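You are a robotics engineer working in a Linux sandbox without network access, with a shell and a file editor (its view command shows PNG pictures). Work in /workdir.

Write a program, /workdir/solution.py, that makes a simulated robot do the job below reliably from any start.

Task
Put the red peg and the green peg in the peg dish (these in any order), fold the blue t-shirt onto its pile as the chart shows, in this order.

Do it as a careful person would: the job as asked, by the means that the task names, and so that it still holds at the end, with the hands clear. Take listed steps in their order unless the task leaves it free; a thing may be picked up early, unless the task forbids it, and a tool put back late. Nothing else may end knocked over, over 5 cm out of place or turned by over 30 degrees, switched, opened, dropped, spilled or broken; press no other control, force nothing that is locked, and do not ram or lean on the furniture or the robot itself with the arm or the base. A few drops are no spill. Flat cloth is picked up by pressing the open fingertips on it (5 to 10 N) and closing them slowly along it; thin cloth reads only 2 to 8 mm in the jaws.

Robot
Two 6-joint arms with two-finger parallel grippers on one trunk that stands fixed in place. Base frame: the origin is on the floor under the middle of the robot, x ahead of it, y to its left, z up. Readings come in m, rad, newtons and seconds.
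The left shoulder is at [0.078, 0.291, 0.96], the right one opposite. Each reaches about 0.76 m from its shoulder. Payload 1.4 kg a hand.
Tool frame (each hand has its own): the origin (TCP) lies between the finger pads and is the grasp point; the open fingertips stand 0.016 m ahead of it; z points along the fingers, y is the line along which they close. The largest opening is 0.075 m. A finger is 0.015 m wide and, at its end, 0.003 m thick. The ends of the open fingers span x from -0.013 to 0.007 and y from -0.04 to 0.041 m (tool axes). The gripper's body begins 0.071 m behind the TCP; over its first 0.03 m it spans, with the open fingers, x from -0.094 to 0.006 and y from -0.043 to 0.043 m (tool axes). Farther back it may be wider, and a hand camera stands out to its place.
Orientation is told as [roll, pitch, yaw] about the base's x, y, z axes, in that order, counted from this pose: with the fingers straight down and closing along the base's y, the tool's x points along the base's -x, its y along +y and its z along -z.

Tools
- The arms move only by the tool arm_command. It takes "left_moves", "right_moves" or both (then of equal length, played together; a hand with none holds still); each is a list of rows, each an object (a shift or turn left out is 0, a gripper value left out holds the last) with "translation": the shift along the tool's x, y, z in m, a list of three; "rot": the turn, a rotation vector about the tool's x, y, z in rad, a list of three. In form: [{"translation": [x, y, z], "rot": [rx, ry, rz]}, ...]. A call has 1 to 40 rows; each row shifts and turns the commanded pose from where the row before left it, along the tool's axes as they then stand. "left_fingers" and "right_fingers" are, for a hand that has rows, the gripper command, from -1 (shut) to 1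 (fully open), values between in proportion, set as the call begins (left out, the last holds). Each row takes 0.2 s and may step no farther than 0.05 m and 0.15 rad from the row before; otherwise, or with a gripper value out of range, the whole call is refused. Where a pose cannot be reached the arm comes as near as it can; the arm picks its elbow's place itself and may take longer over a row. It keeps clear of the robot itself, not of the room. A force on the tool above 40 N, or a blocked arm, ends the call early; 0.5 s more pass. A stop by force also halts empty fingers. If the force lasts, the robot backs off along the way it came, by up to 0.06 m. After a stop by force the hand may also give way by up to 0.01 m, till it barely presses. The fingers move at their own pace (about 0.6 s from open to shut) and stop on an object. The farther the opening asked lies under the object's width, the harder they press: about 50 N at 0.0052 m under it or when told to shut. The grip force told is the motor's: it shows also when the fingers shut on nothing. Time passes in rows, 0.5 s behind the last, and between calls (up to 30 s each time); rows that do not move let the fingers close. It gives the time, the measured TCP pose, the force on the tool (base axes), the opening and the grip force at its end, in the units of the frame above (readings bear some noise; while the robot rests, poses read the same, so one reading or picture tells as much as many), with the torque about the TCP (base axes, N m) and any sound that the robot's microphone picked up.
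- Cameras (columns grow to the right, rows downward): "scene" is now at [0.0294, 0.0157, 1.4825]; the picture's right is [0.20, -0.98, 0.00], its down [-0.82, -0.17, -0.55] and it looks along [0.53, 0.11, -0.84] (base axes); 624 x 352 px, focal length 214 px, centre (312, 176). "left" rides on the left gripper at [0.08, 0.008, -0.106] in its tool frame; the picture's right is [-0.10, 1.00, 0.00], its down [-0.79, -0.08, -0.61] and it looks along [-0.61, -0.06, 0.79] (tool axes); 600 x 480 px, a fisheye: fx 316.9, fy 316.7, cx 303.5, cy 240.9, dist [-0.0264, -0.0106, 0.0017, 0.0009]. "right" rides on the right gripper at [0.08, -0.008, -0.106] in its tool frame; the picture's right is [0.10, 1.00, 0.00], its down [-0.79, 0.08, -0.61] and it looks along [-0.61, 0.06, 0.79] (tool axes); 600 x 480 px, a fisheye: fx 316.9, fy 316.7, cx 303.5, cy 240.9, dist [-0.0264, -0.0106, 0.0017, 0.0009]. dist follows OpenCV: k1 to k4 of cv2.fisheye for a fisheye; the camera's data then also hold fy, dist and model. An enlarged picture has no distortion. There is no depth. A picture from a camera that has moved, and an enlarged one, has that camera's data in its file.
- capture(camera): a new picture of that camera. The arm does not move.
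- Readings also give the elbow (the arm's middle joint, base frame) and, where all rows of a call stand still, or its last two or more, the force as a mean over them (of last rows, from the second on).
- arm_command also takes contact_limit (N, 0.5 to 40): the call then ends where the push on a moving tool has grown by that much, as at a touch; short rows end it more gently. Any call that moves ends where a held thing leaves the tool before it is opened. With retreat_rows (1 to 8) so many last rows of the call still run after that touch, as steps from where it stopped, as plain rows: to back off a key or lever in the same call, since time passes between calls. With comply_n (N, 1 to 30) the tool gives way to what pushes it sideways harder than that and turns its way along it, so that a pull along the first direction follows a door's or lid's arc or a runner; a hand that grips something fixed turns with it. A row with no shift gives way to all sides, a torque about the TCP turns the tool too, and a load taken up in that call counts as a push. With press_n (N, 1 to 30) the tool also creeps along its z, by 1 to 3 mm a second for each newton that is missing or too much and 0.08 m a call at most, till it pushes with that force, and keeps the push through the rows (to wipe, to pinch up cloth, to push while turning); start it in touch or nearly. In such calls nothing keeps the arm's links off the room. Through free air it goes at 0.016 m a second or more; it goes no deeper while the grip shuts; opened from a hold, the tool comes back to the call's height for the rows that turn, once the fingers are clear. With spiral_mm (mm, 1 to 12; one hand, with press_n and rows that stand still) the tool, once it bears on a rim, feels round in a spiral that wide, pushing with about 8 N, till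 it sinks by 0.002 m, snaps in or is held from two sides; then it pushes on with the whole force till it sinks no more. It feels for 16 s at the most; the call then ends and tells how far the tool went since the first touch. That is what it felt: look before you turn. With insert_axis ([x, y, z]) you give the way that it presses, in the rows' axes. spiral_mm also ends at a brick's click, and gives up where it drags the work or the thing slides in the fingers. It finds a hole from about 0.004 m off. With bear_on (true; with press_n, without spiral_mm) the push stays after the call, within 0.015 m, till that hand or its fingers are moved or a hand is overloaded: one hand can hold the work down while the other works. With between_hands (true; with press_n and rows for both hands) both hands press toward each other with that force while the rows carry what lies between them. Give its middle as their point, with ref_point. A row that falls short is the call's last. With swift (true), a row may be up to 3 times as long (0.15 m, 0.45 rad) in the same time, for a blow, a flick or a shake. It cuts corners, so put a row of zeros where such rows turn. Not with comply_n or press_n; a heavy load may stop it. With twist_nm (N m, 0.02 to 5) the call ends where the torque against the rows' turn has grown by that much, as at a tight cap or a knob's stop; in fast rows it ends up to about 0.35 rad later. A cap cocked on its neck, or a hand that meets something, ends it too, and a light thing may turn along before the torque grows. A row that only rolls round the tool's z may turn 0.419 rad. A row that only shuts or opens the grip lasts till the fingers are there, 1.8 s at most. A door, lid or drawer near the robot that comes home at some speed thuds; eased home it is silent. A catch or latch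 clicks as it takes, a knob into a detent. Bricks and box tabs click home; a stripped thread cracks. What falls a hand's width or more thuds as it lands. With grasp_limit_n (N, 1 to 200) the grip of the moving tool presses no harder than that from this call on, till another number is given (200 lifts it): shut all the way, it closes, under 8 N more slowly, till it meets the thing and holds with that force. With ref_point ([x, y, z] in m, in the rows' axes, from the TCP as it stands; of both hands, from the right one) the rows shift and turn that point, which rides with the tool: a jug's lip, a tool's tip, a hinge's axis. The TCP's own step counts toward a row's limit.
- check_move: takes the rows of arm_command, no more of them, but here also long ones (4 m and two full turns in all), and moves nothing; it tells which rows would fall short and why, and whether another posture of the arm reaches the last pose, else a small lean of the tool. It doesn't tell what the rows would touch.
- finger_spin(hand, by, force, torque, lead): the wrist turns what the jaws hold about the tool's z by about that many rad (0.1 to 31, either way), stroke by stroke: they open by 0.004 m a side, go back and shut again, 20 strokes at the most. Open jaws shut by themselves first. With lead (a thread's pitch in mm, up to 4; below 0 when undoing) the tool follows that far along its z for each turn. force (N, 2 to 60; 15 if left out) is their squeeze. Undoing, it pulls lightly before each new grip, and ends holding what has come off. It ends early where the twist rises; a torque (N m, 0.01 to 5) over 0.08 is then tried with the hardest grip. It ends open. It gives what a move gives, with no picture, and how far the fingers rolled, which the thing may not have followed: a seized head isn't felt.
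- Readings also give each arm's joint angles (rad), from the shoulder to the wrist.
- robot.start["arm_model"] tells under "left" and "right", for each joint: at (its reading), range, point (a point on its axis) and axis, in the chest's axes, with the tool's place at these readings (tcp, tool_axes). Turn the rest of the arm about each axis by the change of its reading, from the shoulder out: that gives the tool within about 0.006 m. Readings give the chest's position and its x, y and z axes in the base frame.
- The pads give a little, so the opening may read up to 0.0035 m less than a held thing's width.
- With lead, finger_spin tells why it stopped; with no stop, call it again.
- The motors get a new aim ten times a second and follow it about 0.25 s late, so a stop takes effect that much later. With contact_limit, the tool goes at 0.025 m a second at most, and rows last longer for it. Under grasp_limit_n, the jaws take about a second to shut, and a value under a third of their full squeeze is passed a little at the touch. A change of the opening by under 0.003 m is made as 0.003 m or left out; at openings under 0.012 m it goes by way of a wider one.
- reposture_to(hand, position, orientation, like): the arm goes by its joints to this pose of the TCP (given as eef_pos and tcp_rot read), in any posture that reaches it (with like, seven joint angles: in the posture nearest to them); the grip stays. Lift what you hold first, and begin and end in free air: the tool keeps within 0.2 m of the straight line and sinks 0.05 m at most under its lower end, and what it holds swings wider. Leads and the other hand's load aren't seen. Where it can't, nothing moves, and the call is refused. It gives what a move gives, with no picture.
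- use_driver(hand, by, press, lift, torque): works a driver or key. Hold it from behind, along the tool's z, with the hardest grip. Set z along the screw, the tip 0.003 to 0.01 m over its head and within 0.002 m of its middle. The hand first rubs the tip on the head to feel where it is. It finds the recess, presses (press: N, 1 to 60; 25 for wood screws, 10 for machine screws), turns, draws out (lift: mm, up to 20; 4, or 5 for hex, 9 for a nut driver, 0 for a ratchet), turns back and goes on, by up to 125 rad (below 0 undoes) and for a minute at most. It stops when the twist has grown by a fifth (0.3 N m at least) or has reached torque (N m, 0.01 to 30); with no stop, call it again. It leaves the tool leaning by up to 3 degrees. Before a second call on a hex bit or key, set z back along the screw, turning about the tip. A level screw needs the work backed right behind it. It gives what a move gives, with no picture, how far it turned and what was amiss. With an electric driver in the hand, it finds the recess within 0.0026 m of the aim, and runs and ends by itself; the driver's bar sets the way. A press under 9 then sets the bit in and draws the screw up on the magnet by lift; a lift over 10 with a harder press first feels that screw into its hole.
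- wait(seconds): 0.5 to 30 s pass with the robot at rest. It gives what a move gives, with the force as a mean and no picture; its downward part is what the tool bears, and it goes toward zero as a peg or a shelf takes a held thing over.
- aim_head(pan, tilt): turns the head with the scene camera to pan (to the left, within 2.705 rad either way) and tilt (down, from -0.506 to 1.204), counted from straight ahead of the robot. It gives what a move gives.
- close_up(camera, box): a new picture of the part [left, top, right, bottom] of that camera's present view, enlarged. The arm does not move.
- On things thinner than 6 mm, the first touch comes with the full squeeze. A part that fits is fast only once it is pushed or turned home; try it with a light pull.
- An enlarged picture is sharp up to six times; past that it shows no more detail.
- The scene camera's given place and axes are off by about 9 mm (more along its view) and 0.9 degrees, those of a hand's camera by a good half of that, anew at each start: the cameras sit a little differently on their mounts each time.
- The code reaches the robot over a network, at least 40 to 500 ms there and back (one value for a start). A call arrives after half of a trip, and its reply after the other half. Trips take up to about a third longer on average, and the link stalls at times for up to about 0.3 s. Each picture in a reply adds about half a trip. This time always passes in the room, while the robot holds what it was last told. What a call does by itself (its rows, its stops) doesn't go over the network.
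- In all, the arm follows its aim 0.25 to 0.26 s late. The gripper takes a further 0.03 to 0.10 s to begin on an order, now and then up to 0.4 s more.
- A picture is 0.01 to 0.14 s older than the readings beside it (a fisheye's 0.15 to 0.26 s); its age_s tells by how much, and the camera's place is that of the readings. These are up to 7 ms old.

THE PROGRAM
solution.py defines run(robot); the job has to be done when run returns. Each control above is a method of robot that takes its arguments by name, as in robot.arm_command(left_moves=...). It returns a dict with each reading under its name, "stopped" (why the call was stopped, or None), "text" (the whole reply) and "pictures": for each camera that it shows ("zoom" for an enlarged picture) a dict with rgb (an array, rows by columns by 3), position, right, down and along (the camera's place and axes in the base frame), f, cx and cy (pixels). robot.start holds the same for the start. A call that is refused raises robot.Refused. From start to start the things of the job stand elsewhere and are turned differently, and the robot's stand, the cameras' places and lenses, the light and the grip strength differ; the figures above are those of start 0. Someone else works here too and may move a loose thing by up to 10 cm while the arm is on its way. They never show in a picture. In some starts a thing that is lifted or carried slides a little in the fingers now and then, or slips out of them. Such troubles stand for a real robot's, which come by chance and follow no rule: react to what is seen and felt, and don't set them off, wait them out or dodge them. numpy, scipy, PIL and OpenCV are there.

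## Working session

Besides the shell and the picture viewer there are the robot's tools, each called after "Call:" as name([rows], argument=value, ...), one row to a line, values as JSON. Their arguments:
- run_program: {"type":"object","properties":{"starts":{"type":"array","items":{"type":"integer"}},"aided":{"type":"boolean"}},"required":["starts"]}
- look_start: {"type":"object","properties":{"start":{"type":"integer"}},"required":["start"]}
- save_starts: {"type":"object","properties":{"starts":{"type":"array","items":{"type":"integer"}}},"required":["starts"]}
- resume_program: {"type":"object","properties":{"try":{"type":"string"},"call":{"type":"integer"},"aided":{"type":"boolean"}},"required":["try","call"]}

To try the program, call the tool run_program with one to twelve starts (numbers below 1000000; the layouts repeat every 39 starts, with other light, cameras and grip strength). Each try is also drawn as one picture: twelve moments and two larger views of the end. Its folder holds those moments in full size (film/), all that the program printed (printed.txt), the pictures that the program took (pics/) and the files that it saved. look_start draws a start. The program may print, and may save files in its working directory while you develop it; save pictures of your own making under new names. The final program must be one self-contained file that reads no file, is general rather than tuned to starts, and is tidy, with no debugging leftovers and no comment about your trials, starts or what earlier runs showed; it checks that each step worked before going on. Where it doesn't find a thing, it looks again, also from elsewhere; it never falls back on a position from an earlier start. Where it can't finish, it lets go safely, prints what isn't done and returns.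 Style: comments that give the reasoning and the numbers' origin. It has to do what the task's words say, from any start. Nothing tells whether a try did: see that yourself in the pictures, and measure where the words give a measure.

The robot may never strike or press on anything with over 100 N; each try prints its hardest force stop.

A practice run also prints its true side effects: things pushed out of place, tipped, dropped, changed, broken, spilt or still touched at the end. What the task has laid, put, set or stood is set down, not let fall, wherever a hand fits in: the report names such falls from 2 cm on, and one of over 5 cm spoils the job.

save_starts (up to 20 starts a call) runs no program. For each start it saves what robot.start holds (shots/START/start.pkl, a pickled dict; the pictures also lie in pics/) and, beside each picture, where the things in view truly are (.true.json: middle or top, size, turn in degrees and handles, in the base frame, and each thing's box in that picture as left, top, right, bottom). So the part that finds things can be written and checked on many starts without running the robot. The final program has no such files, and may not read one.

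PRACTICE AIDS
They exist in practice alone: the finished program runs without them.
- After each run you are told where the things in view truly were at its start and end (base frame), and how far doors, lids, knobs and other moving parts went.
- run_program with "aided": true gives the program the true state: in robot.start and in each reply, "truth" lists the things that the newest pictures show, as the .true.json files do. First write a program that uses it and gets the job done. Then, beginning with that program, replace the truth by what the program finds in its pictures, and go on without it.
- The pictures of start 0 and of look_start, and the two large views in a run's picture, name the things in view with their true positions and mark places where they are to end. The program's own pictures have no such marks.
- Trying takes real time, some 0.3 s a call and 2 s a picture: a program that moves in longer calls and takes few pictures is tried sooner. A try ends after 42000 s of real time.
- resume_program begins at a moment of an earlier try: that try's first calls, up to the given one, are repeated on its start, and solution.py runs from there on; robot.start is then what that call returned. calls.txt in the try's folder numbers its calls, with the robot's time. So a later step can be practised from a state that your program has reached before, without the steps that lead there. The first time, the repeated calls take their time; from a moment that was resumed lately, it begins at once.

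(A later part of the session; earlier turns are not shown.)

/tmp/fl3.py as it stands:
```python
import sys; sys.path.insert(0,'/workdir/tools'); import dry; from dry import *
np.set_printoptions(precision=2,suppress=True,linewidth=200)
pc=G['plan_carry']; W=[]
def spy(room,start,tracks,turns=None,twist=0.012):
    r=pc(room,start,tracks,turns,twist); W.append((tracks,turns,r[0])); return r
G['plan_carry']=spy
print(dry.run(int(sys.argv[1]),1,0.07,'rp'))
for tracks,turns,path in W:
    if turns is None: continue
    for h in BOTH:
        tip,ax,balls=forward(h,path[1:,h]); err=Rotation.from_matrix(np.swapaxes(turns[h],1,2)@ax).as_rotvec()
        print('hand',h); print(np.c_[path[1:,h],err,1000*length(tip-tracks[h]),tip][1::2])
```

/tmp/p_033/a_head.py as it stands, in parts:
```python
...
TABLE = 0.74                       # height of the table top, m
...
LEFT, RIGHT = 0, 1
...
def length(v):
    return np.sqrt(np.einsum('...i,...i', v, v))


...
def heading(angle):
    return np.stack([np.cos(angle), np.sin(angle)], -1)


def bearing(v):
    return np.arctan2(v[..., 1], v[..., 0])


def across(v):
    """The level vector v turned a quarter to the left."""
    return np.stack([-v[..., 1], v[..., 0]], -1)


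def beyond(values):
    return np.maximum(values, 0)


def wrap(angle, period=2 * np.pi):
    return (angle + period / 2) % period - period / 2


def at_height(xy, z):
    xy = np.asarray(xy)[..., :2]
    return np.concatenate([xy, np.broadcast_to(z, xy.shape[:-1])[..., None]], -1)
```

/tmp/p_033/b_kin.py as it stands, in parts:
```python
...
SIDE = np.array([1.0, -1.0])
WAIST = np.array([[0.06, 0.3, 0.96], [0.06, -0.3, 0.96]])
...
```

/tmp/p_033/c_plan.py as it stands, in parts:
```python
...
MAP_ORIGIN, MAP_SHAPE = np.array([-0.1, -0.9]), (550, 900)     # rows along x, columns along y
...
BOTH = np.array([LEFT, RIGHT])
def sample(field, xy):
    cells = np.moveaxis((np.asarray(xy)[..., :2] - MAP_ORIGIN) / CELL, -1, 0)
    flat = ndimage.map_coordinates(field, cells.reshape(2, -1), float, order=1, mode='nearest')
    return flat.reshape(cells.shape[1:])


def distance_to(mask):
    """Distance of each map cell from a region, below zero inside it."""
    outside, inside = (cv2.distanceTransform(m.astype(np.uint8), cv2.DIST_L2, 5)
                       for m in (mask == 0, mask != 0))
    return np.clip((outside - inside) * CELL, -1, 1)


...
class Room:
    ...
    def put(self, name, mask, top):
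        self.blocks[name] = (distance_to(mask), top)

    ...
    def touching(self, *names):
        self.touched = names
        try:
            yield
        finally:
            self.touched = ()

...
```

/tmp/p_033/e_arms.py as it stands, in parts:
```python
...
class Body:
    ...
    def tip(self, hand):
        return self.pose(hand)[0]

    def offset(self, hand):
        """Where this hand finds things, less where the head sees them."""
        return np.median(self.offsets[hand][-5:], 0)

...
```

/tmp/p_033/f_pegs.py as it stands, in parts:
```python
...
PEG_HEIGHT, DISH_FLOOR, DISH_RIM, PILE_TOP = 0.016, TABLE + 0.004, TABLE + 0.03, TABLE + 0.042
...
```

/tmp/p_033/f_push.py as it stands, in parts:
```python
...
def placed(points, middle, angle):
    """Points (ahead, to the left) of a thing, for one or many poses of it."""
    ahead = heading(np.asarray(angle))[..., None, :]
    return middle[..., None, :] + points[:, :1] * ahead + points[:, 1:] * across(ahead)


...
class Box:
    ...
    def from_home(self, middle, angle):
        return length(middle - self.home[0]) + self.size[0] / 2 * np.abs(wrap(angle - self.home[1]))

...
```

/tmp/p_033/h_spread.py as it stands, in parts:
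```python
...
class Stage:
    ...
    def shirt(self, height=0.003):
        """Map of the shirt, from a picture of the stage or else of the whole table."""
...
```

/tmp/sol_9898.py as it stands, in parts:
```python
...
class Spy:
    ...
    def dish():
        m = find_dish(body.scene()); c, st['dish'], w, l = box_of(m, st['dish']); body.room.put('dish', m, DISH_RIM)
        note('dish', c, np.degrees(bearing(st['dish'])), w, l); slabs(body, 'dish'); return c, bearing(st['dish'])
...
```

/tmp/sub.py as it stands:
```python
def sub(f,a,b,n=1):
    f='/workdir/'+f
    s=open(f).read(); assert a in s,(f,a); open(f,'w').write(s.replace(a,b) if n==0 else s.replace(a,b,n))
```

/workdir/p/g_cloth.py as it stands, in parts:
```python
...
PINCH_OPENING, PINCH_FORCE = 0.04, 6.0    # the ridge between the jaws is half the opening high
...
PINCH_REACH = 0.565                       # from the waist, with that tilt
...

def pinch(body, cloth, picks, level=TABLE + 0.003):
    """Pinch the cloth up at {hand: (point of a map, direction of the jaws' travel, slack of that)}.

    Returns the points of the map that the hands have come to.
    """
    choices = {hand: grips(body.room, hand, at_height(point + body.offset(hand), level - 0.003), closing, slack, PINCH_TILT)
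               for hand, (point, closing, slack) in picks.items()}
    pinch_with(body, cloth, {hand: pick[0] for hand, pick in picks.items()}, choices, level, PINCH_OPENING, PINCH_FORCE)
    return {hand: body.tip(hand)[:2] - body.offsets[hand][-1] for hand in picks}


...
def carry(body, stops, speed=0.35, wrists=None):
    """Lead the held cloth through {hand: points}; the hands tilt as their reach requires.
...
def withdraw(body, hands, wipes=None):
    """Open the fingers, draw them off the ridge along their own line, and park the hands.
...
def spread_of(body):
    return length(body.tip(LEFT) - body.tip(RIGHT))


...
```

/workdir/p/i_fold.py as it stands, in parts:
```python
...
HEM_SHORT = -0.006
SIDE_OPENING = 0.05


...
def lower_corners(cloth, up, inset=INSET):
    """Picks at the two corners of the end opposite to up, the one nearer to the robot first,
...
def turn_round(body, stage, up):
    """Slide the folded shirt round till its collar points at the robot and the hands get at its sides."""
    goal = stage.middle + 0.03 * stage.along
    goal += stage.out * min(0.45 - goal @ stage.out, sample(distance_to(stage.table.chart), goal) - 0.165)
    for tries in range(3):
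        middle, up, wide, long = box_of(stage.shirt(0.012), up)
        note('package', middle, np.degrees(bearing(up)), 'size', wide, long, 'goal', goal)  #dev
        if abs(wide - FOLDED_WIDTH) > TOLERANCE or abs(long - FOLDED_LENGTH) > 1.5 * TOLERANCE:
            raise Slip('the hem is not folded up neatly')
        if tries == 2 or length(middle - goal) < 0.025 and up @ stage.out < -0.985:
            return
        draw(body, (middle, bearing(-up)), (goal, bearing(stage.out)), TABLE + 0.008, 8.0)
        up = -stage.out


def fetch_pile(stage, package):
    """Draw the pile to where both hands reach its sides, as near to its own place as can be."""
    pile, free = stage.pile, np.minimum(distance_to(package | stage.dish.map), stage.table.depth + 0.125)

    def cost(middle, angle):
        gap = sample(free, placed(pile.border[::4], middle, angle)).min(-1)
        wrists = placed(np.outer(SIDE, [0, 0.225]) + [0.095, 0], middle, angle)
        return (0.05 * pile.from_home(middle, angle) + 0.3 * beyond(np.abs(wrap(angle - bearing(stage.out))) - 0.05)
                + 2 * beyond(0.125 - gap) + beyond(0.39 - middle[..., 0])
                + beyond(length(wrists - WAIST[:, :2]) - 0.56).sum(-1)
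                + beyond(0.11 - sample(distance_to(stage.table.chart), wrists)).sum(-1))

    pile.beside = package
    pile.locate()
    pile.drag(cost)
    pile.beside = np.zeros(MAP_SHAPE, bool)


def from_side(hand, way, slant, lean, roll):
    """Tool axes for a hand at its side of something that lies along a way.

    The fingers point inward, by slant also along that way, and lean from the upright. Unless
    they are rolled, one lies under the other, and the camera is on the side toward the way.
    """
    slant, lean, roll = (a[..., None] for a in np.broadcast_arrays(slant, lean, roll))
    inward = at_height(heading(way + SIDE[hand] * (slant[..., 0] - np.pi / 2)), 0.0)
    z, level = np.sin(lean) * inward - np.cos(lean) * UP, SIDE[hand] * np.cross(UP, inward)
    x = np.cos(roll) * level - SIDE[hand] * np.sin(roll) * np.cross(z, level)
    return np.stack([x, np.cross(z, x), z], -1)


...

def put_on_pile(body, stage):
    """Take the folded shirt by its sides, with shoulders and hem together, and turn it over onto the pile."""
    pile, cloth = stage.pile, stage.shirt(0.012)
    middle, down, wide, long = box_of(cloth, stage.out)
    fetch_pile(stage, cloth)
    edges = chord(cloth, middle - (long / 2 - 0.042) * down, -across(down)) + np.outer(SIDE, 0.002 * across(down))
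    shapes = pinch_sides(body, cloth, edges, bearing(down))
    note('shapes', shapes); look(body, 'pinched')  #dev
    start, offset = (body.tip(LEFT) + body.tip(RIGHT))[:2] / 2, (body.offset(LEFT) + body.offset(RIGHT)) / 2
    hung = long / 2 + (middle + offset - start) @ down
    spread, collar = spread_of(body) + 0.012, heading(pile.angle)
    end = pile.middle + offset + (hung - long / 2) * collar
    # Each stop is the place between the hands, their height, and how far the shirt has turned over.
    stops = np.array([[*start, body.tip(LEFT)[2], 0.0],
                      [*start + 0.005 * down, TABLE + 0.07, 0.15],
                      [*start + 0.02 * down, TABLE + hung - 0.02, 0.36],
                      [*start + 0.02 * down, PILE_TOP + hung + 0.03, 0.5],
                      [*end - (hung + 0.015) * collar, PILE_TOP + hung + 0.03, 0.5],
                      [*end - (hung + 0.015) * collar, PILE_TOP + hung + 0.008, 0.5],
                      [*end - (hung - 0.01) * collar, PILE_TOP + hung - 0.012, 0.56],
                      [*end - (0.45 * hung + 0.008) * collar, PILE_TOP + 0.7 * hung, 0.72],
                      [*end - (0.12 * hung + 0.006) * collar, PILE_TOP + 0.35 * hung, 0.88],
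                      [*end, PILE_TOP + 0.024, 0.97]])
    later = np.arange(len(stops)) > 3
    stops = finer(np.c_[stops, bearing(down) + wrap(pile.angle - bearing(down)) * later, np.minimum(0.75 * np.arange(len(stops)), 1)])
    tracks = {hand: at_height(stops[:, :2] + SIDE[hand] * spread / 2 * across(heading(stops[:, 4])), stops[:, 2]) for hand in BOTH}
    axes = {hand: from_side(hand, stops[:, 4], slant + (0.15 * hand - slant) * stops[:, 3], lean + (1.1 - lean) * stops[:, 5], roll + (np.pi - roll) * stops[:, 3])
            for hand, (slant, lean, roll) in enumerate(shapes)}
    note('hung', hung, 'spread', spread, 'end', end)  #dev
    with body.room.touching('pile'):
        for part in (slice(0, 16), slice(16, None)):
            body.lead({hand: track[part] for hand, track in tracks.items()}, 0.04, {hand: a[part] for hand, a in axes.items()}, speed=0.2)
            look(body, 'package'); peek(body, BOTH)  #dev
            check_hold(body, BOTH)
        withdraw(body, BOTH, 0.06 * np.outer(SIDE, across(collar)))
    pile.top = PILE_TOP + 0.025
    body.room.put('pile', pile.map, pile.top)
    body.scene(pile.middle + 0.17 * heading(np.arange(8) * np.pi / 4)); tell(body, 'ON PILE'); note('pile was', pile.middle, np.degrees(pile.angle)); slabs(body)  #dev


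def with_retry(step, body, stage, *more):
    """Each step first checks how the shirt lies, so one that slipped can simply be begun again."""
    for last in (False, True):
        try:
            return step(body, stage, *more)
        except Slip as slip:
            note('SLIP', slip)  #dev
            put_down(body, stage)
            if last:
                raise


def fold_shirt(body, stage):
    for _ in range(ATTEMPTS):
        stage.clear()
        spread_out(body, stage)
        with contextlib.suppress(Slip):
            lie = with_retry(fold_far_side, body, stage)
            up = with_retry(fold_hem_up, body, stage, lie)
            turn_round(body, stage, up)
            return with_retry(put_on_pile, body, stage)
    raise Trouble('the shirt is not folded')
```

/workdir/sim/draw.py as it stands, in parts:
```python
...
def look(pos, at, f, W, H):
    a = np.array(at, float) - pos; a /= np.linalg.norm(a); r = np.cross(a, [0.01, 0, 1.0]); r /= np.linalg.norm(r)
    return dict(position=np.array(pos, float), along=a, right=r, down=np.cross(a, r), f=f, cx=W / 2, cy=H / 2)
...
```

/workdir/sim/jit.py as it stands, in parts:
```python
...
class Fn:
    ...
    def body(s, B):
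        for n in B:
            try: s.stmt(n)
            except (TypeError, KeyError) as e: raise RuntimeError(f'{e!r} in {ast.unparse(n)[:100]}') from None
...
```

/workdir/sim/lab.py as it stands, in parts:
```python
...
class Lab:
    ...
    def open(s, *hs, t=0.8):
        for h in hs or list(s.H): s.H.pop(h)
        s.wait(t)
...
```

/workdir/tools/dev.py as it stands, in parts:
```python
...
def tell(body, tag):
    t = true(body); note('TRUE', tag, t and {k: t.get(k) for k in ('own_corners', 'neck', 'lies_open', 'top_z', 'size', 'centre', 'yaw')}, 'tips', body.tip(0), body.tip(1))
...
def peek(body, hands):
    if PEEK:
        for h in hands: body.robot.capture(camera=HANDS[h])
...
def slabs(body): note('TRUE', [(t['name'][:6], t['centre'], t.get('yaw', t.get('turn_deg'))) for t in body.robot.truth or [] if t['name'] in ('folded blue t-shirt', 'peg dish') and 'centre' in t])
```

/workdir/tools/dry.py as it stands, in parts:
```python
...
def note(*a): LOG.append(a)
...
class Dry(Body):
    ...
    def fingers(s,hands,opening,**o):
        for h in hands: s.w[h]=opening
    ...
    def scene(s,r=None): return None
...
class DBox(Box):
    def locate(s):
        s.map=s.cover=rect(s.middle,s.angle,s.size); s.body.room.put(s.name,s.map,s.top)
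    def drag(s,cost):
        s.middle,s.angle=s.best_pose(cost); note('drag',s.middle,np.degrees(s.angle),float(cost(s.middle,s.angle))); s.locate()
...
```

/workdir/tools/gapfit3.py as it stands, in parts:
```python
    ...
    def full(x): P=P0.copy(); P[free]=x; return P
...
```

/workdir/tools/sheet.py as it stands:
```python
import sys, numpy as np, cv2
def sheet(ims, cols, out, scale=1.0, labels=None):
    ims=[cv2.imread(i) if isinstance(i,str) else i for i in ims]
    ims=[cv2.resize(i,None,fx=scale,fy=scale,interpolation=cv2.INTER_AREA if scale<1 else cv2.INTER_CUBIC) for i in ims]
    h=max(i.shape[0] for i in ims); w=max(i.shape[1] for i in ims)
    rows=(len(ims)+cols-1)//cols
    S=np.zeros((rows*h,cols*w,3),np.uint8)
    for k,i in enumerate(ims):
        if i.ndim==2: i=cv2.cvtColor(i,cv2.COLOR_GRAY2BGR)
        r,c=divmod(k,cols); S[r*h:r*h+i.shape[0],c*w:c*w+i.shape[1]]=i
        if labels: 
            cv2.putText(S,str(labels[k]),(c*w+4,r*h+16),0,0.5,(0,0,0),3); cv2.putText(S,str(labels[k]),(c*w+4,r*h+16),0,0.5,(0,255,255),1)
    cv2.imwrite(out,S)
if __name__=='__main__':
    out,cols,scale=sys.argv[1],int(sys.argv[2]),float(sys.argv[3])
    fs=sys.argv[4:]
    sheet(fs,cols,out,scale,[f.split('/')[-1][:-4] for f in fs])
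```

```bash
cd /workdir; sed -n '/drag goal/,$p' runs/034_start64/log.txt | grep -v "lag mm\|capture" | cut -c1-330; P=runs/034_start64/pics; ls $P/*.png | xargs -n1 basename | tr '\n' ' '; python tools/sheet.py view/a.png 4 0.55 $(ls $P/*.png | tail -n 20)
```

```text
   # drag goal [ 0.39  -0.301] 0.7811 cost 0.0183 -> 0.0048
   # pair gap 0.024 cost 0.8396
   # transit fault 0.0004
 11 t=299.4 cpu 1.1 real 10 arm_command left_moves=13 left_fingers=0.33 right_moves=13 right_fingers=0.33 swift=True
      l p=[0.379 0.092 0.839] F=[1.3, -0.7, 2.0] w=0.0502
      r p=[ 0.389 -0.064  0.839] F=[-0.1, -0.1, 0.4] w=0.05
   # mount 0 [0.532 1.064 3.965]
   # shift [-0.008 -0.02 ] misfit 0.0363
   # hover 0 [0.375 0.114] closing -54.9044 tilt 0.35
   # mount 1 [2.133 3.575 1.147]
   # shift [-0.006  0.   ] misfit 0.0174
   # hover 1 [ 0.385 -0.084] closing -122.2308 tilt 0.35
   # press fault 0.0027
 14 t=303.9 cpu 0.3 real 34 arm_command left_moves=9 right_moves=9
      l p=[0.366 0.079 0.764] F=[1.2, 0.7, 7.5] w=0.05
      r p=[ 0.382 -0.067  0.768] F=[0.2, 1.5, 9.4] w=0.0497
 17 t=307.2 cpu 0.0 real 101 arm_command left_moves=3 left_fingers=-1.0 right_moves=3 right_fingers=-1.0
      l p=[0.364 0.075 0.763] F=[1.8, 0.1, 5.0] w=0.0065
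      r p=[ 0.38  -0.067  0.764] F=[0.3, 1.1, 7.1] w=0.0052
   # reads 0.0065 0.0052
   # shapes [array([0.35, 0.35, 0.2 ]), array([0.4 , 0.35, 0.2 ])]
 20 t=None cpu 0.0 real 58 close_up camera=scene box=[200, 135, 420, 259]
   # TRUE pinched {'own_corners': [[0.346, 0.064, 0.758], [0.351, -0.047, 0.75], [0.399, 0.056, 0.744], [0.437, -0.036, 0.756]], 'neck': [0.329, 0.014, 0.742], 'lies_open': 0.25, 'top_z': 0.783, 'size': None, 'centre': [0.435, 0.008, 0.752], 'yaw': None} tips [0.365 0.069 0.748] [ 0.381 -0.061  0.749]
   # hung 0.185 spread 0.1431 end [ 0.47  -0.295]
   # lead fault 0.0061
 21 t=314.9 cpu 0.4 real 381 arm_command left_moves=22 right_moves=22
      l p=[ 0.257 -0.217  1.014] F=[-1.5, 3.0, -0.6] w=0.005
      r p=[ 0.264 -0.366  1.008] F=[0.6, 2.0, -1.4] w=0.0049
 22 t=None cpu 0.0 real 26 close_up camera=scene box=[312, 147, 532, 271]
   # TRUE package {'own_corners': [[0.257, -0.233, 1.027], [0.278, -0.326, 1.021], [0.256, -0.248, 0.954], [0.264, -0.339, 0.923]], 'neck': [0.247, -0.304, 0.997], 'lies_open': 0.09, 'top_z': 1.034, 'size': None, 'centre': [0.258, -0.294, 0.932], 'yaw': None} tips [ 0.259 -0.231  1.008] [ 0.27  -0.357  0.997]
   # lead fault 0.0052
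 25 t=320.3 cpu 0.1 real 207 arm_command left_moves=12 right_moves=12
      l p=[ 0.457 -0.227  0.834] F=[1.0, -1.5, 0.4] w=0.0049
      r p=[ 0.461 -0.367  0.816] F=[-6.6, 7.1, 1.7] w=0.0049
 26 t=None cpu 0.0 real 27 close_up camera=scene box=[288, 106, 508, 230]
   # TRUE package {'own_corners': [[0.479, -0.234, 0.833], [0.497, -0.338, 0.821], [0.421, -0.252, 0.808], [0.402, -0.337, 0.793]], 'neck': [0.459, -0.307, 0.825], 'lies_open': 0.21, 'top_z': 0.86, 'size': None, 'centre': [0.406, -0.293, 0.805], 'yaw': None} tips [ 0.458 -0.242  0.828] [ 0.464 -0.353  0.809]
 29 t=324.1 cpu 0.0 real 98 arm_command left_moves=3 left_fingers=-0.2 right_moves=3 right_fingers=-0.2
      l p=[ 0.459 -0.224  0.83 ] F=[-3.9, 2.4, 0.9] w=0.0299
      r p=[ 0.465 -0.371  0.814] F=[0.5, -0.8, 0.6] w=0.0299
   # lead fault 0.0013
 30 t=326.1 cpu 0.1 real 46 arm_command left_moves=5 right_moves=5
      l p=[ 0.448 -0.174  0.882] F=[3.1, -2.9, -2.0] w=0.0299
      r p=[ 0.462 -0.421  0.86 ] F=[2.7, -2.6, -0.4] w=0.0299
   # transit fault 0.0
 33 t=330.7 cpu 0.1 real 9 arm_command left_moves=11 right_moves=11 swift=True
      l p=[0.158 0.466 1.04 ] F=[1.3, 1.0, 2.7] w=0.0299
      r p=[ 0.161 -0.47   1.04 ] F=[1.4, -1.1, 2.9] w=0.0299
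 34 t=None cpu 0.0 real 2 close_up camera=scene box=[347, 162, 447, 253]
   # TRUE ON PILE {'own_corners': [[0.494, -0.227, 0.802], [0.507, -0.323, 0.788], [0.423, -0.248, 0.807], [0.402, -0.337, 0.793]], 'neck': [0.463, -0.308, 0.814], 'lies_open': 0.23, 'top_z': 0.856, 'size': None, 'centre': [0.408, -0.291, 0.801], 'yaw': None} tips [0.159 0.469 1.024] [ 0.162 -0.472  1.024]
   # pile was [ 0.4   -0.291] 0.7811
   # TRUE [('folded', [0.392, -0.293, 0.771], -90.0), ('peg di', [0.43, 0.431, 0.755], -90.0), ('folded', [0.401, -0.297, 0.75], -91.0)]
   # TRUTH {'name': 'blue t-shirt', 'centre': [0.408, -0.291, 0.801], 'corners': [[0.495, -0.204, 0.793], [0.328, -0.213, 0.786], [0.327, -0.386, 0.804], [0.509, -0.367, 0.774]], 'top_z': 0.856, 'own_corners': [[0.494, -0.227, 0.802], [0.507, -0.323, 0.788], [0.423, -0.248, 0.807], [0.402, -0.337, 0.793]], 'lies_open': 0.23, 'ne
   # transit fault 0.0007
 35 t=334.3 cpu 0.1 real 9 arm_command left_moves=10 left_fingers=1.0 swift=True
      l p=[ 0.282 -0.117  0.892] F=[-0.1, 2.0, 1.1] w=0.0749
   # transit fault 0.0011
 37 t=337.9 cpu 0.1 real 7 arm_command left_moves=10 swift=True
      l p=[0.157 0.465 1.039] F=[0.2, -0.8, -2.8] w=0.0749
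   # ALL DONE
215_left.png 216_right.png 218_scene.png 219_zoom.png 220_zoom.png 221_zoom.png 222_zoom.png 223_zoom.png 224_zoom.png 226_left.png 227_right.png 230_left.png 231_right.png 233_left.png 234_right.png 235_zoom.png 237_zoom.png 238_left.png 239_right.png 242_zoom.png 243_left.png 244_right.png 247_left.png 248_right.png 250_zoom.png 252_left.png 
```

View /workdir/view/a.png

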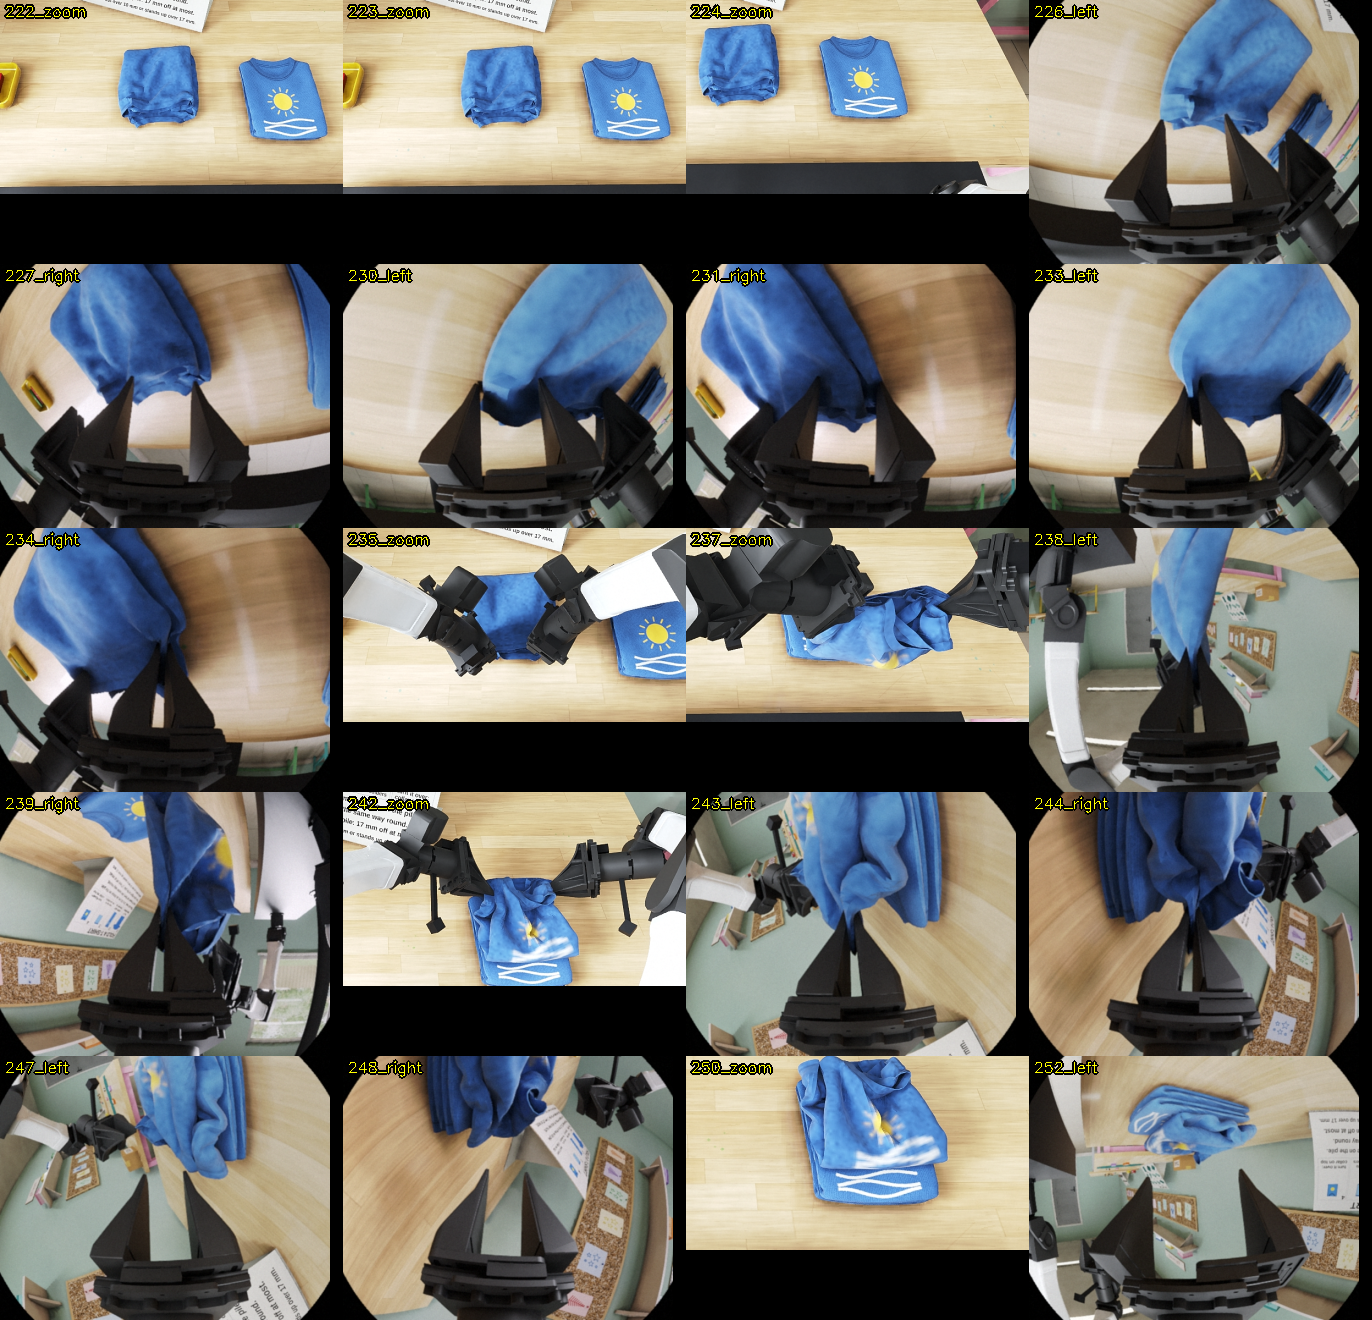

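```bash
cd /workdir; P=runs/034_start64/pics; python tools/sheet.py view/a.png 2 1.05 $P/237_zoom.png $P/242_zoom.png $P/239_right.png $P/244_right.png $P/250_zoom.png $P/252_left.png; grep -A3 "^ 2[15] t" runs/034_start64/log.txt | cut -c1-200
```

```text
 21 t=314.9 cpu 0.4 real 381 arm_command left_moves=22 right_moves=22
      l p=[ 0.257 -0.217  1.014] F=[-1.5, 3.0, -0.6] w=0.005
      r p=[ 0.264 -0.366  1.008] F=[0.6, 2.0, -1.4] w=0.0049
   # lag mm [-10.  -2.  11.] [-3. 10.  0.] mrad [-18.  20.  10. -20.  -1.   5.] [ -4. -18.   1. -44.  29.  18.]
--
 25 t=320.3 cpu 0.1 real 207 arm_command left_moves=12 right_moves=12
      l p=[ 0.457 -0.227  0.834] F=[1.0, -1.5, 0.4] w=0.0049
      r p=[ 0.461 -0.367  0.816] F=[-6.6, 7.1, 1.7] w=0.0049
   # lag mm [-14. -19.  25.] [-7. 12.  5.] mrad [-37.  45. -27.  47.  -8.  -6.] [-16.  32. -63.  -4.  12.  30.]
```

View /workdir/view/a.png

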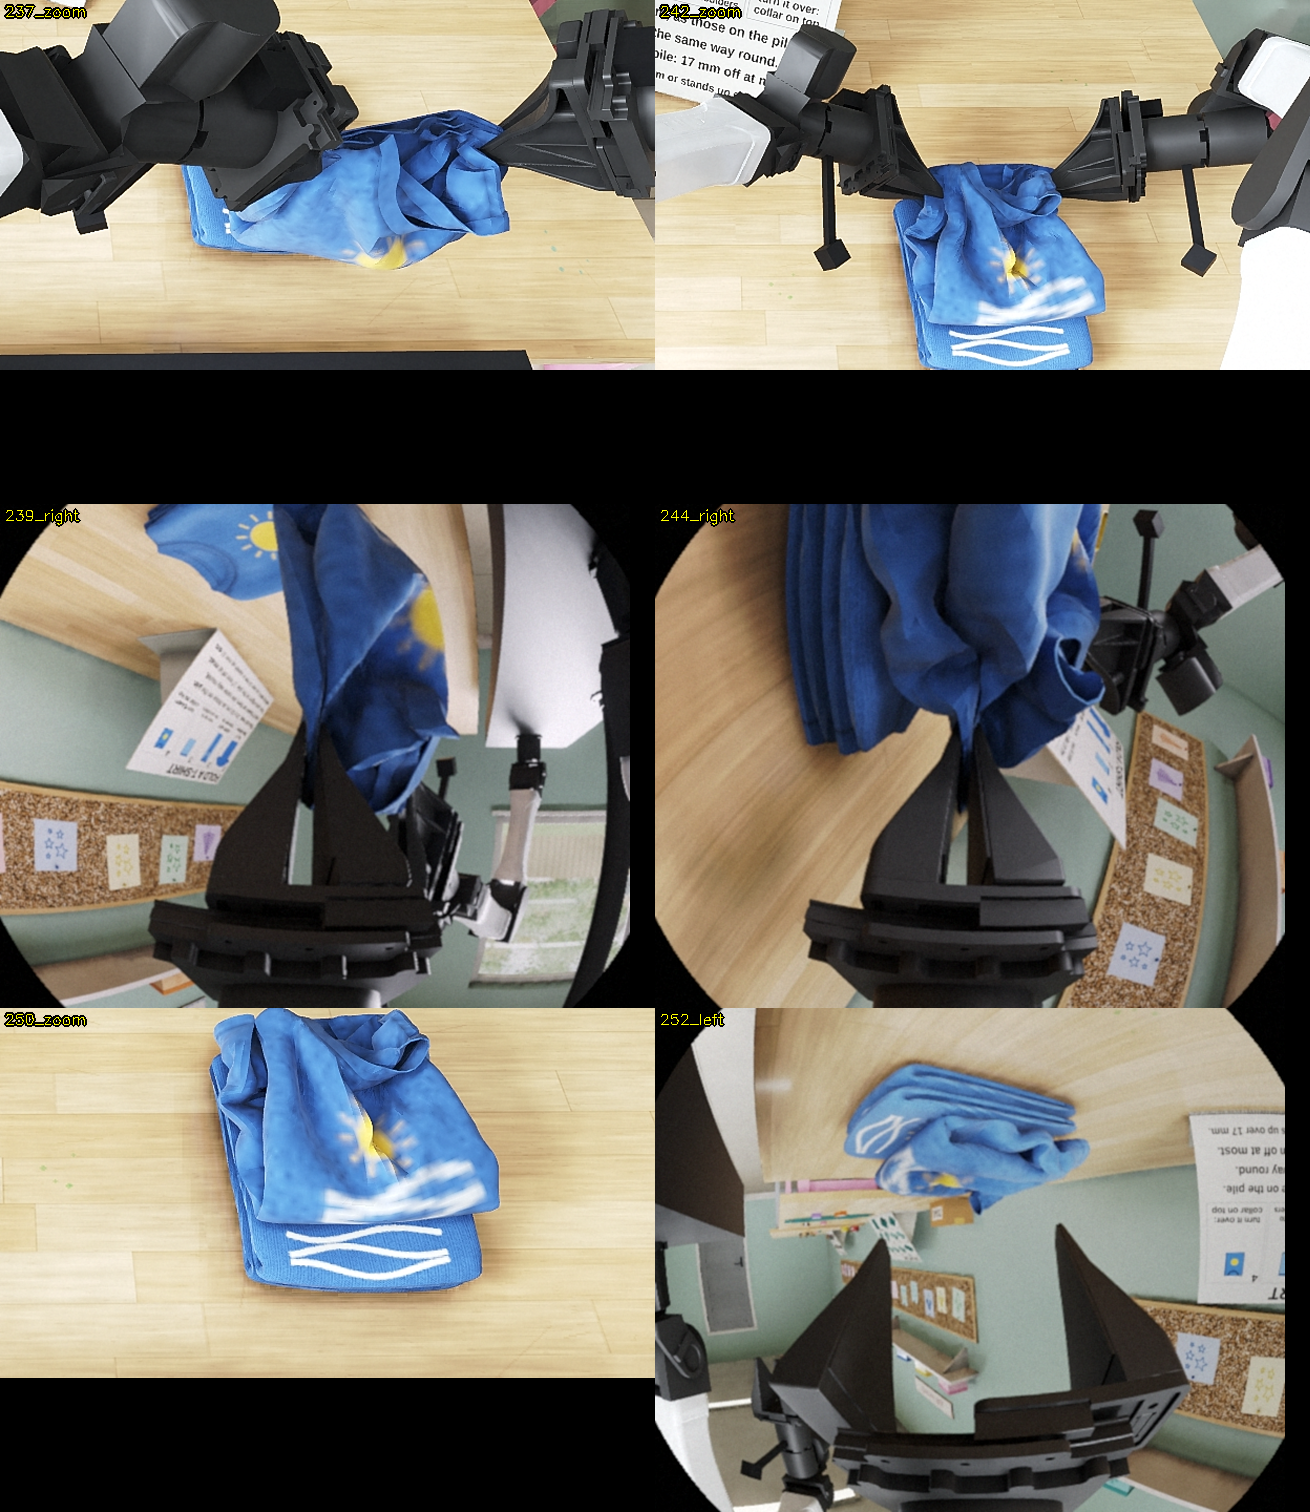

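```bash
cd /workdir; cp -r p /tmp/p_034; PYTHONPATH=/tmp python - <<'E'
s=open('p/i_fold.py').read()
a=s.index('def from_side('); b=s.index('def with_retry(')
s=s[:a]+'''def put_on_pile(body, stage):
    """Take shoulders and hem together at the two corners, and lay the shirt on the pile the other side up."""
    pile, cloth = stage.pile, stage.shirt(0.012)
    fetch_pile(stage, cloth)
    corners, sides, middle, down, wide, long = lower_corners(cloth, stage.out, 0.02)
    points = pinch(body, cloth, {hand: (corners[np.argmax(sides * SIDE[hand])], bearing(down), 0.12) for hand in BOTH}, TABLE + 0.008, 8.0)
    held, collar = (points[LEFT] + points[RIGHT]) / 2, heading(pile.angle)
    hung = long / 2 + (middle - held) @ down - 0.035
    note('hung', hung, 'spread', spread_of(body), 'points', points); look(body, 'pinched')  #dev
    # Each stop is the way ahead, the height, and the lean of the fingers.
    rise = np.array([[0.006, TABLE + 0.06, 0], [0.03, TABLE + hung - 0.01, 0], [0.04, PILE_TOP + hung + 0.035, 0]])
    fall = np.array([[-hung - 0.01, PILE_TOP + hung + 0.035, 0],
                     [-hung - 0.005, PILE_TOP + hung + 0.005, 0],
                     [-hung + 0.015, PILE_TOP + hung - 0.012, 0.1],
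                     [-0.45 * hung - 0.005, PILE_TOP + 0.7 * hung, 0.3],
                     [-0.12 * hung - 0.003, PILE_TOP + 0.35 * hung, 0.45],
                     [0.0, PILE_TOP + 0.014, 0.5]])
    spin, stops = wrap(pile.angle - bearing(down)), {}
    for hand, point in points.items():
        aside = (point - middle) @ across(down) + 0.005 * SIDE[hand]
        end = pile.middle + body.offset(hand) + aside * across(collar) + (hung + 0.012 - (long - 0.015) / 2) * collar
        stops[hand] = np.vstack([at_height(body.tip(hand)[:2] + rise[:, :1] * down + 0.004 * SIDE[hand] * across(down), rise[:, 1]),
                                 at_height(end + fall[:, :1] * collar, fall[:, 1])])
    wrists = np.vstack([np.zeros((len(rise), 3)), np.c_[np.full(len(fall), spin), fall[:, 2:] * collar]])
    with body.room.touching('pile'):
        carry(body, {hand: stop[:4] for hand, stop in stops.items()}, 0.22, [wrists[:4]] * 2)
        look(body, 'package'); peek(body, BOTH)  #dev
        carry(body, {hand: stop[4:] for hand, stop in stops.items()}, 0.2, [wrists[4:] - [spin, 0, 0]] * 2)
        look(body, 'package'); peek(body, BOTH); note('ends', stops[LEFT][-1], stops[RIGHT][-1])  #dev
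        withdraw(body, BOTH, [0.05 * collar] * 2)
    pile.top = PILE_TOP + 0.025
    body.room.put('pile', pile.map, pile.top)
    body.scene(pile.middle + 0.2 * heading(np.arange(8) * np.pi / 4)); tell(body, 'ON PILE'); note('pile was', pile.middle, np.degrees(pile.angle)); slabs(body)  #dev


'''+s[b:]
s=s.replace("SIDE_OPENING = 0.05\n","")
open('p/i_fold.py','w').write(s)
from sub import sub
sub('p/g_cloth.py',"def pinch(body, cloth, picks, level=TABLE + 0.003):","def pinch(body, cloth, picks, level=TABLE + 0.003, force=PINCH_FORCE):",1)
sub('p/g_cloth.py',"choices, level, PINCH_OPENING, PINCH_FORCE)","choices, level, PINCH_OPENING, force)",1)
E
python tools/dry.py rp "(0.07,)" 25 3 4 14 | cut -c1-330; python /tmp/fl3.py 25
```

```text
25 x 0.38 y -0.01 a -0.0 hem 0 skew 0.07: . . . . gap  min 350 [] | [[0.45, 0.02], 0.06] | . . . . . . gap 25 min 25 [(2, np.float64(0.3)), (-179, np.float64(0.38))] | [[0.39, -0.3, 1.27, 0.01]]
25 x 0.38 y -0.01 a -0.0 hem 1 skew -0.07: . . . . gap  min 328 [] | [[0.45, 0.02], 0.03] | . . . . . . gap 25 min 25 [(2, np.float64(0.3)), (-179, np.float64(0.38))] | [[0.39, -0.3, 1.27, 0.01]]
3 x 0.38 y 0.06 a -0.0 hem 0 skew 0.07: . . . . gap  min 292 [] | [[0.45, 0.09], 0.09] | . . . . 13 . gap 28 min 33 [(180, np.float64(0.38)), (178, np.float64(0.22))] | [[0.4, -0.29, 2.73, 0.01]]
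3 x 0.38 y 0.06 a -0.0 hem 1 skew -0.07: . . . . gap  min 379 [] | [[0.45, 0.09], 0.05] | . . . . 13 . gap 28 min 33 [(180, np.float64(0.38)), (178, np.float64(0.22))] | [[0.4, -0.29, 2.73, 0.01]]
4 x 0.39 y 0.00 a -0.0 hem 0 skew 0.07: . . . . gap  min 347 [] | [[0.45, 0.03], 0.07] | . . . . . . gap 29 min 34 [(178, np.float64(0.37)), (180, np.float64(0.23))] | [[0.39, -0.29, 0.46, 0.01]]
4 x 0.39 y 0.00 a -0.0 hem 1 skew -0.07: . . . . gap  min 353 [] | [[0.45, 0.03], 0.04] | . . . . . . gap 29 min 34 [(178, np.float64(0.37)), (180, np.float64(0.23))] | [[0.39, -0.29, 0.46, 0.01]]
14 x 0.38 y 0.00 a -0.0 hem 0 skew 0.07: . . . . gap  min 347 [] | [[0.45, 0.03], 0.07] | . . . . . . gap 29 min 34 [(178, np.float64(0.37)), (180, np.float64(0.23))] | [[0.39, -0.28, -0.54, 0.0]]
14 x 0.38 y 0.00 a -0.0 hem 1 skew -0.07: . . . . gap  min 346 [] | [[0.45, 0.03], 0.04] | . . . . . . gap 29 min 34 [(178, np.float64(0.37)), (180, np.float64(0.23))] | [[0.39, -0.28, -0.54, 0.0]]
25 x 0.38 y -0.01 a -0.0 hem 1 skew -0.07: . . . . gap  min 328 [] | [[0.45, 0.02], 0.03] | . . . . . . gap 25 min 25 [(2, np.float64(0.3)), (-179, np.float64(0.38))] | [[0.39, -0.3, 1.27, 0.01]]
hand 0
[[ 0.54  0.52  1.96  0.49  1.28 -0.94  0.02 -0.04 -0.03  0.89  0.37  0.1   0.77]
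 [ 0.53  0.48  1.9   0.61  1.28 -0.95  0.03 -0.03 -0.03  0.83  0.37  0.1   0.8 ]
 [ 0.52  0.43  1.77  0.79  1.28 -0.97  0.02 -0.03 -0.03  0.78  0.38  0.1   0.85]
 [ 0.5   0.41  1.6   0.97  1.28 -0.98  0.02 -0.03 -0.03  0.72  0.39  0.1   0.89]
 [ 0.5   0.42  1.42  1.16  1.29 -0.99  0.02 -0.02 -0.03  0.68  0.4   0.1   0.94]
 [ 0.52  0.45  1.19  1.35  1.35 -0.97 -0.01  0.03 -0.02  0.39  0.4   0.1   0.98]
 [ 0.87  0.64  0.91  1.3   1.35 -0.62  0.01 -0.06 -0.01  0.9   0.35 -0.06  0.98]
 [ 1.13  0.85  0.65  1.06  1.38 -0.37 -0.05 -0.32  0.03  2.24  0.29 -0.22  0.98]]
hand 1
[[ 0.58  0.5   2.    0.39  1.21 -1.    0.01 -0.06 -0.04  0.84  0.36 -0.07  0.77]
 [ 0.58  0.46  1.94  0.51  1.22 -1.01  0.   -0.05 -0.04  0.76  0.37 -0.07  0.8 ]
 [ 0.56  0.4   1.82  0.69  1.21 -1.02  0.01 -0.05 -0.04  0.71  0.38 -0.07  0.85]
 [ 0.54  0.38  1.66  0.87  1.21 -1.04  0.01 -0.05 -0.04  0.74  0.39 -0.07  0.89]
 [ 0.54  0.37  1.5   1.03  1.2  -1.04  0.02 -0.06 -0.04  0.75  0.39 -0.07  0.94]
 [ 0.51  0.32  1.42  1.1   1.16 -1.07  0.06 -0.13 -0.06  1.41  0.4  -0.07  0.98]
 [ 0.13  0.07  1.69  1.36  1.14 -1.48 -0.02 -0.06 -0.01  0.93  0.35 -0.23  0.98]
 [-0.35 -0.07  1.82  1.47  1.34 -1.9   0.02  0.14  0.05  1.49  0.29 -0.39  0.98]]
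hand 0
[[ 1.13  0.93  0.54  1.13  1.41 -0.36 -0.05 -0.27  0.01  1.72  0.29 -0.22  0.96]
 [ 1.12  0.95  0.54  1.12  1.4  -0.37 -0.05 -0.25  0.01  1.62  0.29 -0.22  0.95]
 [ 1.09  0.98  0.54  1.1   1.35 -0.37 -0.06 -0.27  0.01  1.75  0.3  -0.22  0.94]
 [ 1.06  1.    0.54  1.08  1.29 -0.37 -0.06 -0.29  0.01  1.85  0.31 -0.22  0.93]
 [ 0.97  1.05  0.54  1.01  1.17 -0.38 -0.09 -0.36  0.02  2.37  0.35 -0.22  0.91]
 [ 0.89  1.11  0.54  0.91  1.06 -0.37 -0.12 -0.45  0.02  2.96  0.38 -0.22  0.89]
 [ 0.83  1.18  0.54  0.81  0.98 -0.34 -0.14 -0.52  0.02  3.39  0.41 -0.22  0.87]
 [ 0.78  1.26  0.54  0.68  0.91 -0.3  -0.18 -0.6   0.03  4.07  0.43 -0.22  0.84]
 [ 0.76  1.31  0.54  0.61  0.88 -0.28 -0.19 -0.63  0.02  4.26  0.45 -0.21  0.82]
 [ 0.75  1.36  0.54  0.53  0.87 -0.26 -0.21 -0.66  0.03  4.73  0.46 -0.21  0.8 ]]
hand 1
[[-0.42 -0.02  1.83  1.47  1.27 -2.    0.01  0.04  0.03  0.27  0.29 -0.39  0.96]
 [-0.42  0.02  1.85  1.44  1.26 -2.   -0.01  0.02  0.04  0.29  0.3  -0.39  0.95]
 [-0.4   0.09  1.82  1.44  1.26 -2.   -0.    0.01  0.02  0.1   0.31 -0.39  0.94]
 [-0.38  0.19  1.75  1.47  1.27 -1.99 -0.02 -0.    0.01  0.26  0.32 -0.39  0.93]
 [-0.32  0.37  1.6   1.47  1.29 -1.91  0.02  0.01 -0.    0.18  0.35 -0.38  0.91]
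 [-0.26  0.53  1.44  1.47  1.32 -1.84  0.08  0.05 -0.01  0.86  0.39 -0.38  0.89]
 [-0.23  0.69  1.31  1.47  1.34 -1.8   0.11  0.07 -0.02  1.14  0.41 -0.38  0.87]
 [-0.21  0.84  1.16  1.47  1.35 -1.77  0.17  0.09 -0.03  1.7   0.44 -0.38  0.84]
 [-0.2   0.94  1.08  1.47  1.35 -1.76  0.18  0.09 -0.03  1.7   0.45 -0.38  0.82]
 [-0.19  1.03  1.    1.47  1.36 -1.76  0.19  0.09 -0.05  1.93  0.46 -0.38  0.8 ]]
```

```bash
cd /workdir; PYTHONPATH=/tmp python - <<'E'
from sub import sub
s=open('p/i_fold.py').read()
a=s.index('def fetch_pile('); b=s.index('def put_on_pile(')
s=s[:a]+'''def fetch_pile(stage, package):
    """Draw the pile to where both hands reach its collar, as near to its own place as can be.

    Nearer to the robot than 0.39 m, no hand would get behind it to push it back.
    """
    pile, free = stage.pile, np.minimum(distance_to(package | stage.dish.map), stage.table.depth + 0.04)

    def cost(middle, angle):
        gap = sample(free, placed(pile.border[::4], middle, angle)).min(-1)
        tips = placed(np.outer(SIDE, [0, 0.075]) + [0.09, 0], middle, angle)
        return (0.05 * pile.from_home(middle, angle) + 0.3 * beyond(np.abs(wrap(angle - bearing(stage.out))) - 0.2)
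                + 2 * beyond(0.04 - gap) + 2 * beyond(0.39 - middle[..., 0])
                + 0.6 * beyond(length(tips - WAIST[:, :2]) - PINCH_REACH).sum(-1)
                + beyond(0.13 - sample(distance_to(stage.table.chart), tips)).sum(-1))

    pile.beside = package
    pile.locate()
    pile.drag(cost)
    pile.beside = np.zeros(MAP_SHAPE, bool)


'''+s[b:]
s=s.replace("goal = stage.middle + 0.03 * stage.along","goal = stage.middle + (0.11 - stage.middle @ stage.along) * stage.along")
open('p/i_fold.py','w').write(s)
sub('e.py',"        with_retry(put_on_pile, body, stage)","        else: turn_round(body, stage, -stage.out)\n        with_retry(put_on_pile, body, stage)",1)
E
python tools/dry.py rp "(0.07,)" 25 3 4 14 7 0| cut -c1-330; python /tmp/fl3.py 25 | tail -22; ./build.sh
```

```text
25 x 0.38 y -0.01 a -0.0 hem 0 skew 0.07: . . . . gap  min 267 [] | [[0.45, 0.11], 0.2] | . . . . . . gap 28 min 30 [(-180, np.float64(0.3)), (-180, np.float64(0.3))] | [[0.4, -0.16, 7.0, 0.01]]
25 x 0.38 y -0.01 a -0.0 hem 1 skew -0.07: . . . . gap  min 328 [] | [[0.45, 0.11], 0.03] | . . . . . . gap 28 min 30 [(-180, np.float64(0.3)), (-180, np.float64(0.3))] | [[0.4, -0.16, 7.0, 0.01]]
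3 x 0.38 y 0.06 a -0.0 hem 0 skew 0.07: . . . . gap  min 292 [] | [[0.45, 0.11], 0.09] | . . . . . . gap 28 min 30 [(-180, np.float64(0.3)), (-180, np.float64(0.3))] | [[0.39, -0.12, -8.73, 0.03]]
3 x 0.38 y 0.06 a -0.0 hem 1 skew -0.07: . . . . gap  min 379 [] | [[0.45, 0.11], 0.05] | . . . . . . gap 28 min 30 [(-180, np.float64(0.3)), (-180, np.float64(0.3))] | [[0.39, -0.12, -8.73, 0.03]]
4 x 0.39 y 0.00 a -0.0 hem 0 skew 0.07: . . . . gap  min 319 [] | [[0.45, 0.11], 0.26] | . . . . . . gap 28 min 30 [(-180, np.float64(0.3)), (-180, np.float64(0.3))] | [[0.4, -0.16, 6.19, 0.01]]
4 x 0.39 y 0.00 a -0.0 hem 1 skew -0.07: . . . . gap  min 353 [] | [[0.45, 0.11], 0.04] | . . . . . . gap 28 min 30 [(-180, np.float64(0.3)), (-180, np.float64(0.3))] | [[0.4, -0.16, 6.19, 0.01]]
14 x 0.38 y 0.00 a -0.0 hem 0 skew 0.07: . . . . gap  min 306 [] | [[0.45, 0.11], 0.24] | . . . . . . gap 28 min 30 [(-180, np.float64(0.3)), (-180, np.float64(0.3))] | [[0.39, -0.18, 10.92, 0.01]]
14 x 0.38 y 0.00 a -0.0 hem 1 skew -0.07: . . . . gap  min 346 [] | [[0.45, 0.11], 0.04] | . . . . . . gap 28 min 30 [(-180, np.float64(0.3)), (-180, np.float64(0.3))] | [[0.39, -0.18, 10.92, 0.01]]
7 x 0.44 y 0.00 a -0.0 hem 0 skew 0.07: . . . . gap  min 301 [] | [[0.45, 0.11], 0.41] | . . . . . . gap 28 min 30 [(-180, np.float64(0.3)), (-180, np.float64(0.3))] | [[0.44, -0.12, 5.46, 0.02]]
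7 x 0.44 y 0.00 a -0.0 hem 1 skew -0.07: . . . . gap  min 383 [] | [[0.45, 0.11], 0.05] | . . . . . . gap 28 min 30 [(-180, np.float64(0.3)), (-180, np.float64(0.3))] | [[0.44, -0.12, 5.46, 0.02]]
0 x 0.47 y 0.00 a -0.0 hem 0 skew 0.07: . . . . gap  min 301 [] | [[0.45, 0.11], 0.41] | . . . . . . gap 28 min 30 [(-180, np.float64(0.3)), (-180, np.float64(0.3))] | [[0.49, -0.12, 7.73, 0.04]]
0 x 0.47 y 0.00 a -0.0 hem 1 skew -0.07: . . . . gap  min 405 [] | [[0.45, 0.11], 0.06] | . . . . . . gap 28 min 30 [(-180, np.float64(0.3)), (-180, np.float64(0.3))] | [[0.49, -0.12, 7.73, 0.04]]
hand 0
[[ 0.82  0.41  1.46  1.06  1.25  2.   -0.11  0.1   0.51  1.93  0.29 -0.09  0.96]
 [ 0.82  0.44  1.46  1.05  1.26  2.   -0.12  0.08  0.5   1.92  0.3  -0.09  0.95]
 [ 0.79  0.5   1.41  1.08  1.23  2.   -0.12  0.06  0.48  1.81  0.31 -0.09  0.94]
 [ 0.76  0.57  1.33  1.15  1.19  2.   -0.13  0.04  0.45  1.78  0.32 -0.09  0.93]
 [ 0.68  0.73  1.16  1.24  1.13  2.   -0.11  0.03  0.38  1.51  0.35 -0.08  0.91]
 [ 0.62  0.92  0.93  1.37  1.07  2.   -0.08  0.03  0.31  1.26  0.38 -0.08  0.9 ]
 [ 0.57  1.1   0.72  1.45  1.03  2.   -0.06  0.04  0.26  1.11  0.41 -0.08  0.87]
 [ 0.52  1.25  0.56  1.46  0.98  2.   -0.01  0.09  0.24  1.49  0.44 -0.07  0.84]
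 [ 0.5   1.31  0.54  1.42  0.95  2.    0.01  0.12  0.24  1.8   0.45 -0.07  0.82]
 [ 0.48  1.36  0.54  1.35  0.93  2.    0.05  0.15  0.25  2.35  0.46 -0.07  0.8 ]]
hand 1
[[ 0.14 -0.06  1.86  1.34  1.28 -1.53 -0.01  0.01  0.    0.09  0.31 -0.25  0.96]
 [ 0.13 -0.04  1.9   1.29  1.27 -1.54 -0.02  0.    0.    0.21  0.32 -0.25  0.95]
 [ 0.13  0.04  1.86  1.29  1.27 -1.54 -0.   -0.    0.    0.06  0.32 -0.25  0.94]
 [ 0.13  0.15  1.78  1.33  1.26 -1.55 -0.02 -0.01  0.01  0.33  0.34 -0.25  0.93]
 [ 0.12  0.37  1.58  1.39  1.26 -1.55 -0.   -0.01 -0.    0.17  0.37 -0.25  0.91]
 [ 0.12  0.59  1.35  1.47  1.26 -1.55  0.03 -0.01 -0.01  0.43  0.4  -0.24  0.9 ]
 [ 0.13  0.75  1.2   1.47  1.27 -1.53  0.08 -0.   -0.01  0.8   0.43 -0.24  0.87]
 [ 0.13  0.9   1.05  1.47  1.27 -1.53  0.15 -0.   -0.03  1.55  0.46 -0.24  0.84]
 [ 0.13  0.99  0.97  1.47  1.27 -1.52  0.17 -0.   -0.03  1.58  0.47 -0.23  0.82]
 [ 0.13  1.08  0.89  1.47  1.27 -1.53  0.19 -0.01 -0.04  1.92  0.48 -0.23  0.8 ]]
```

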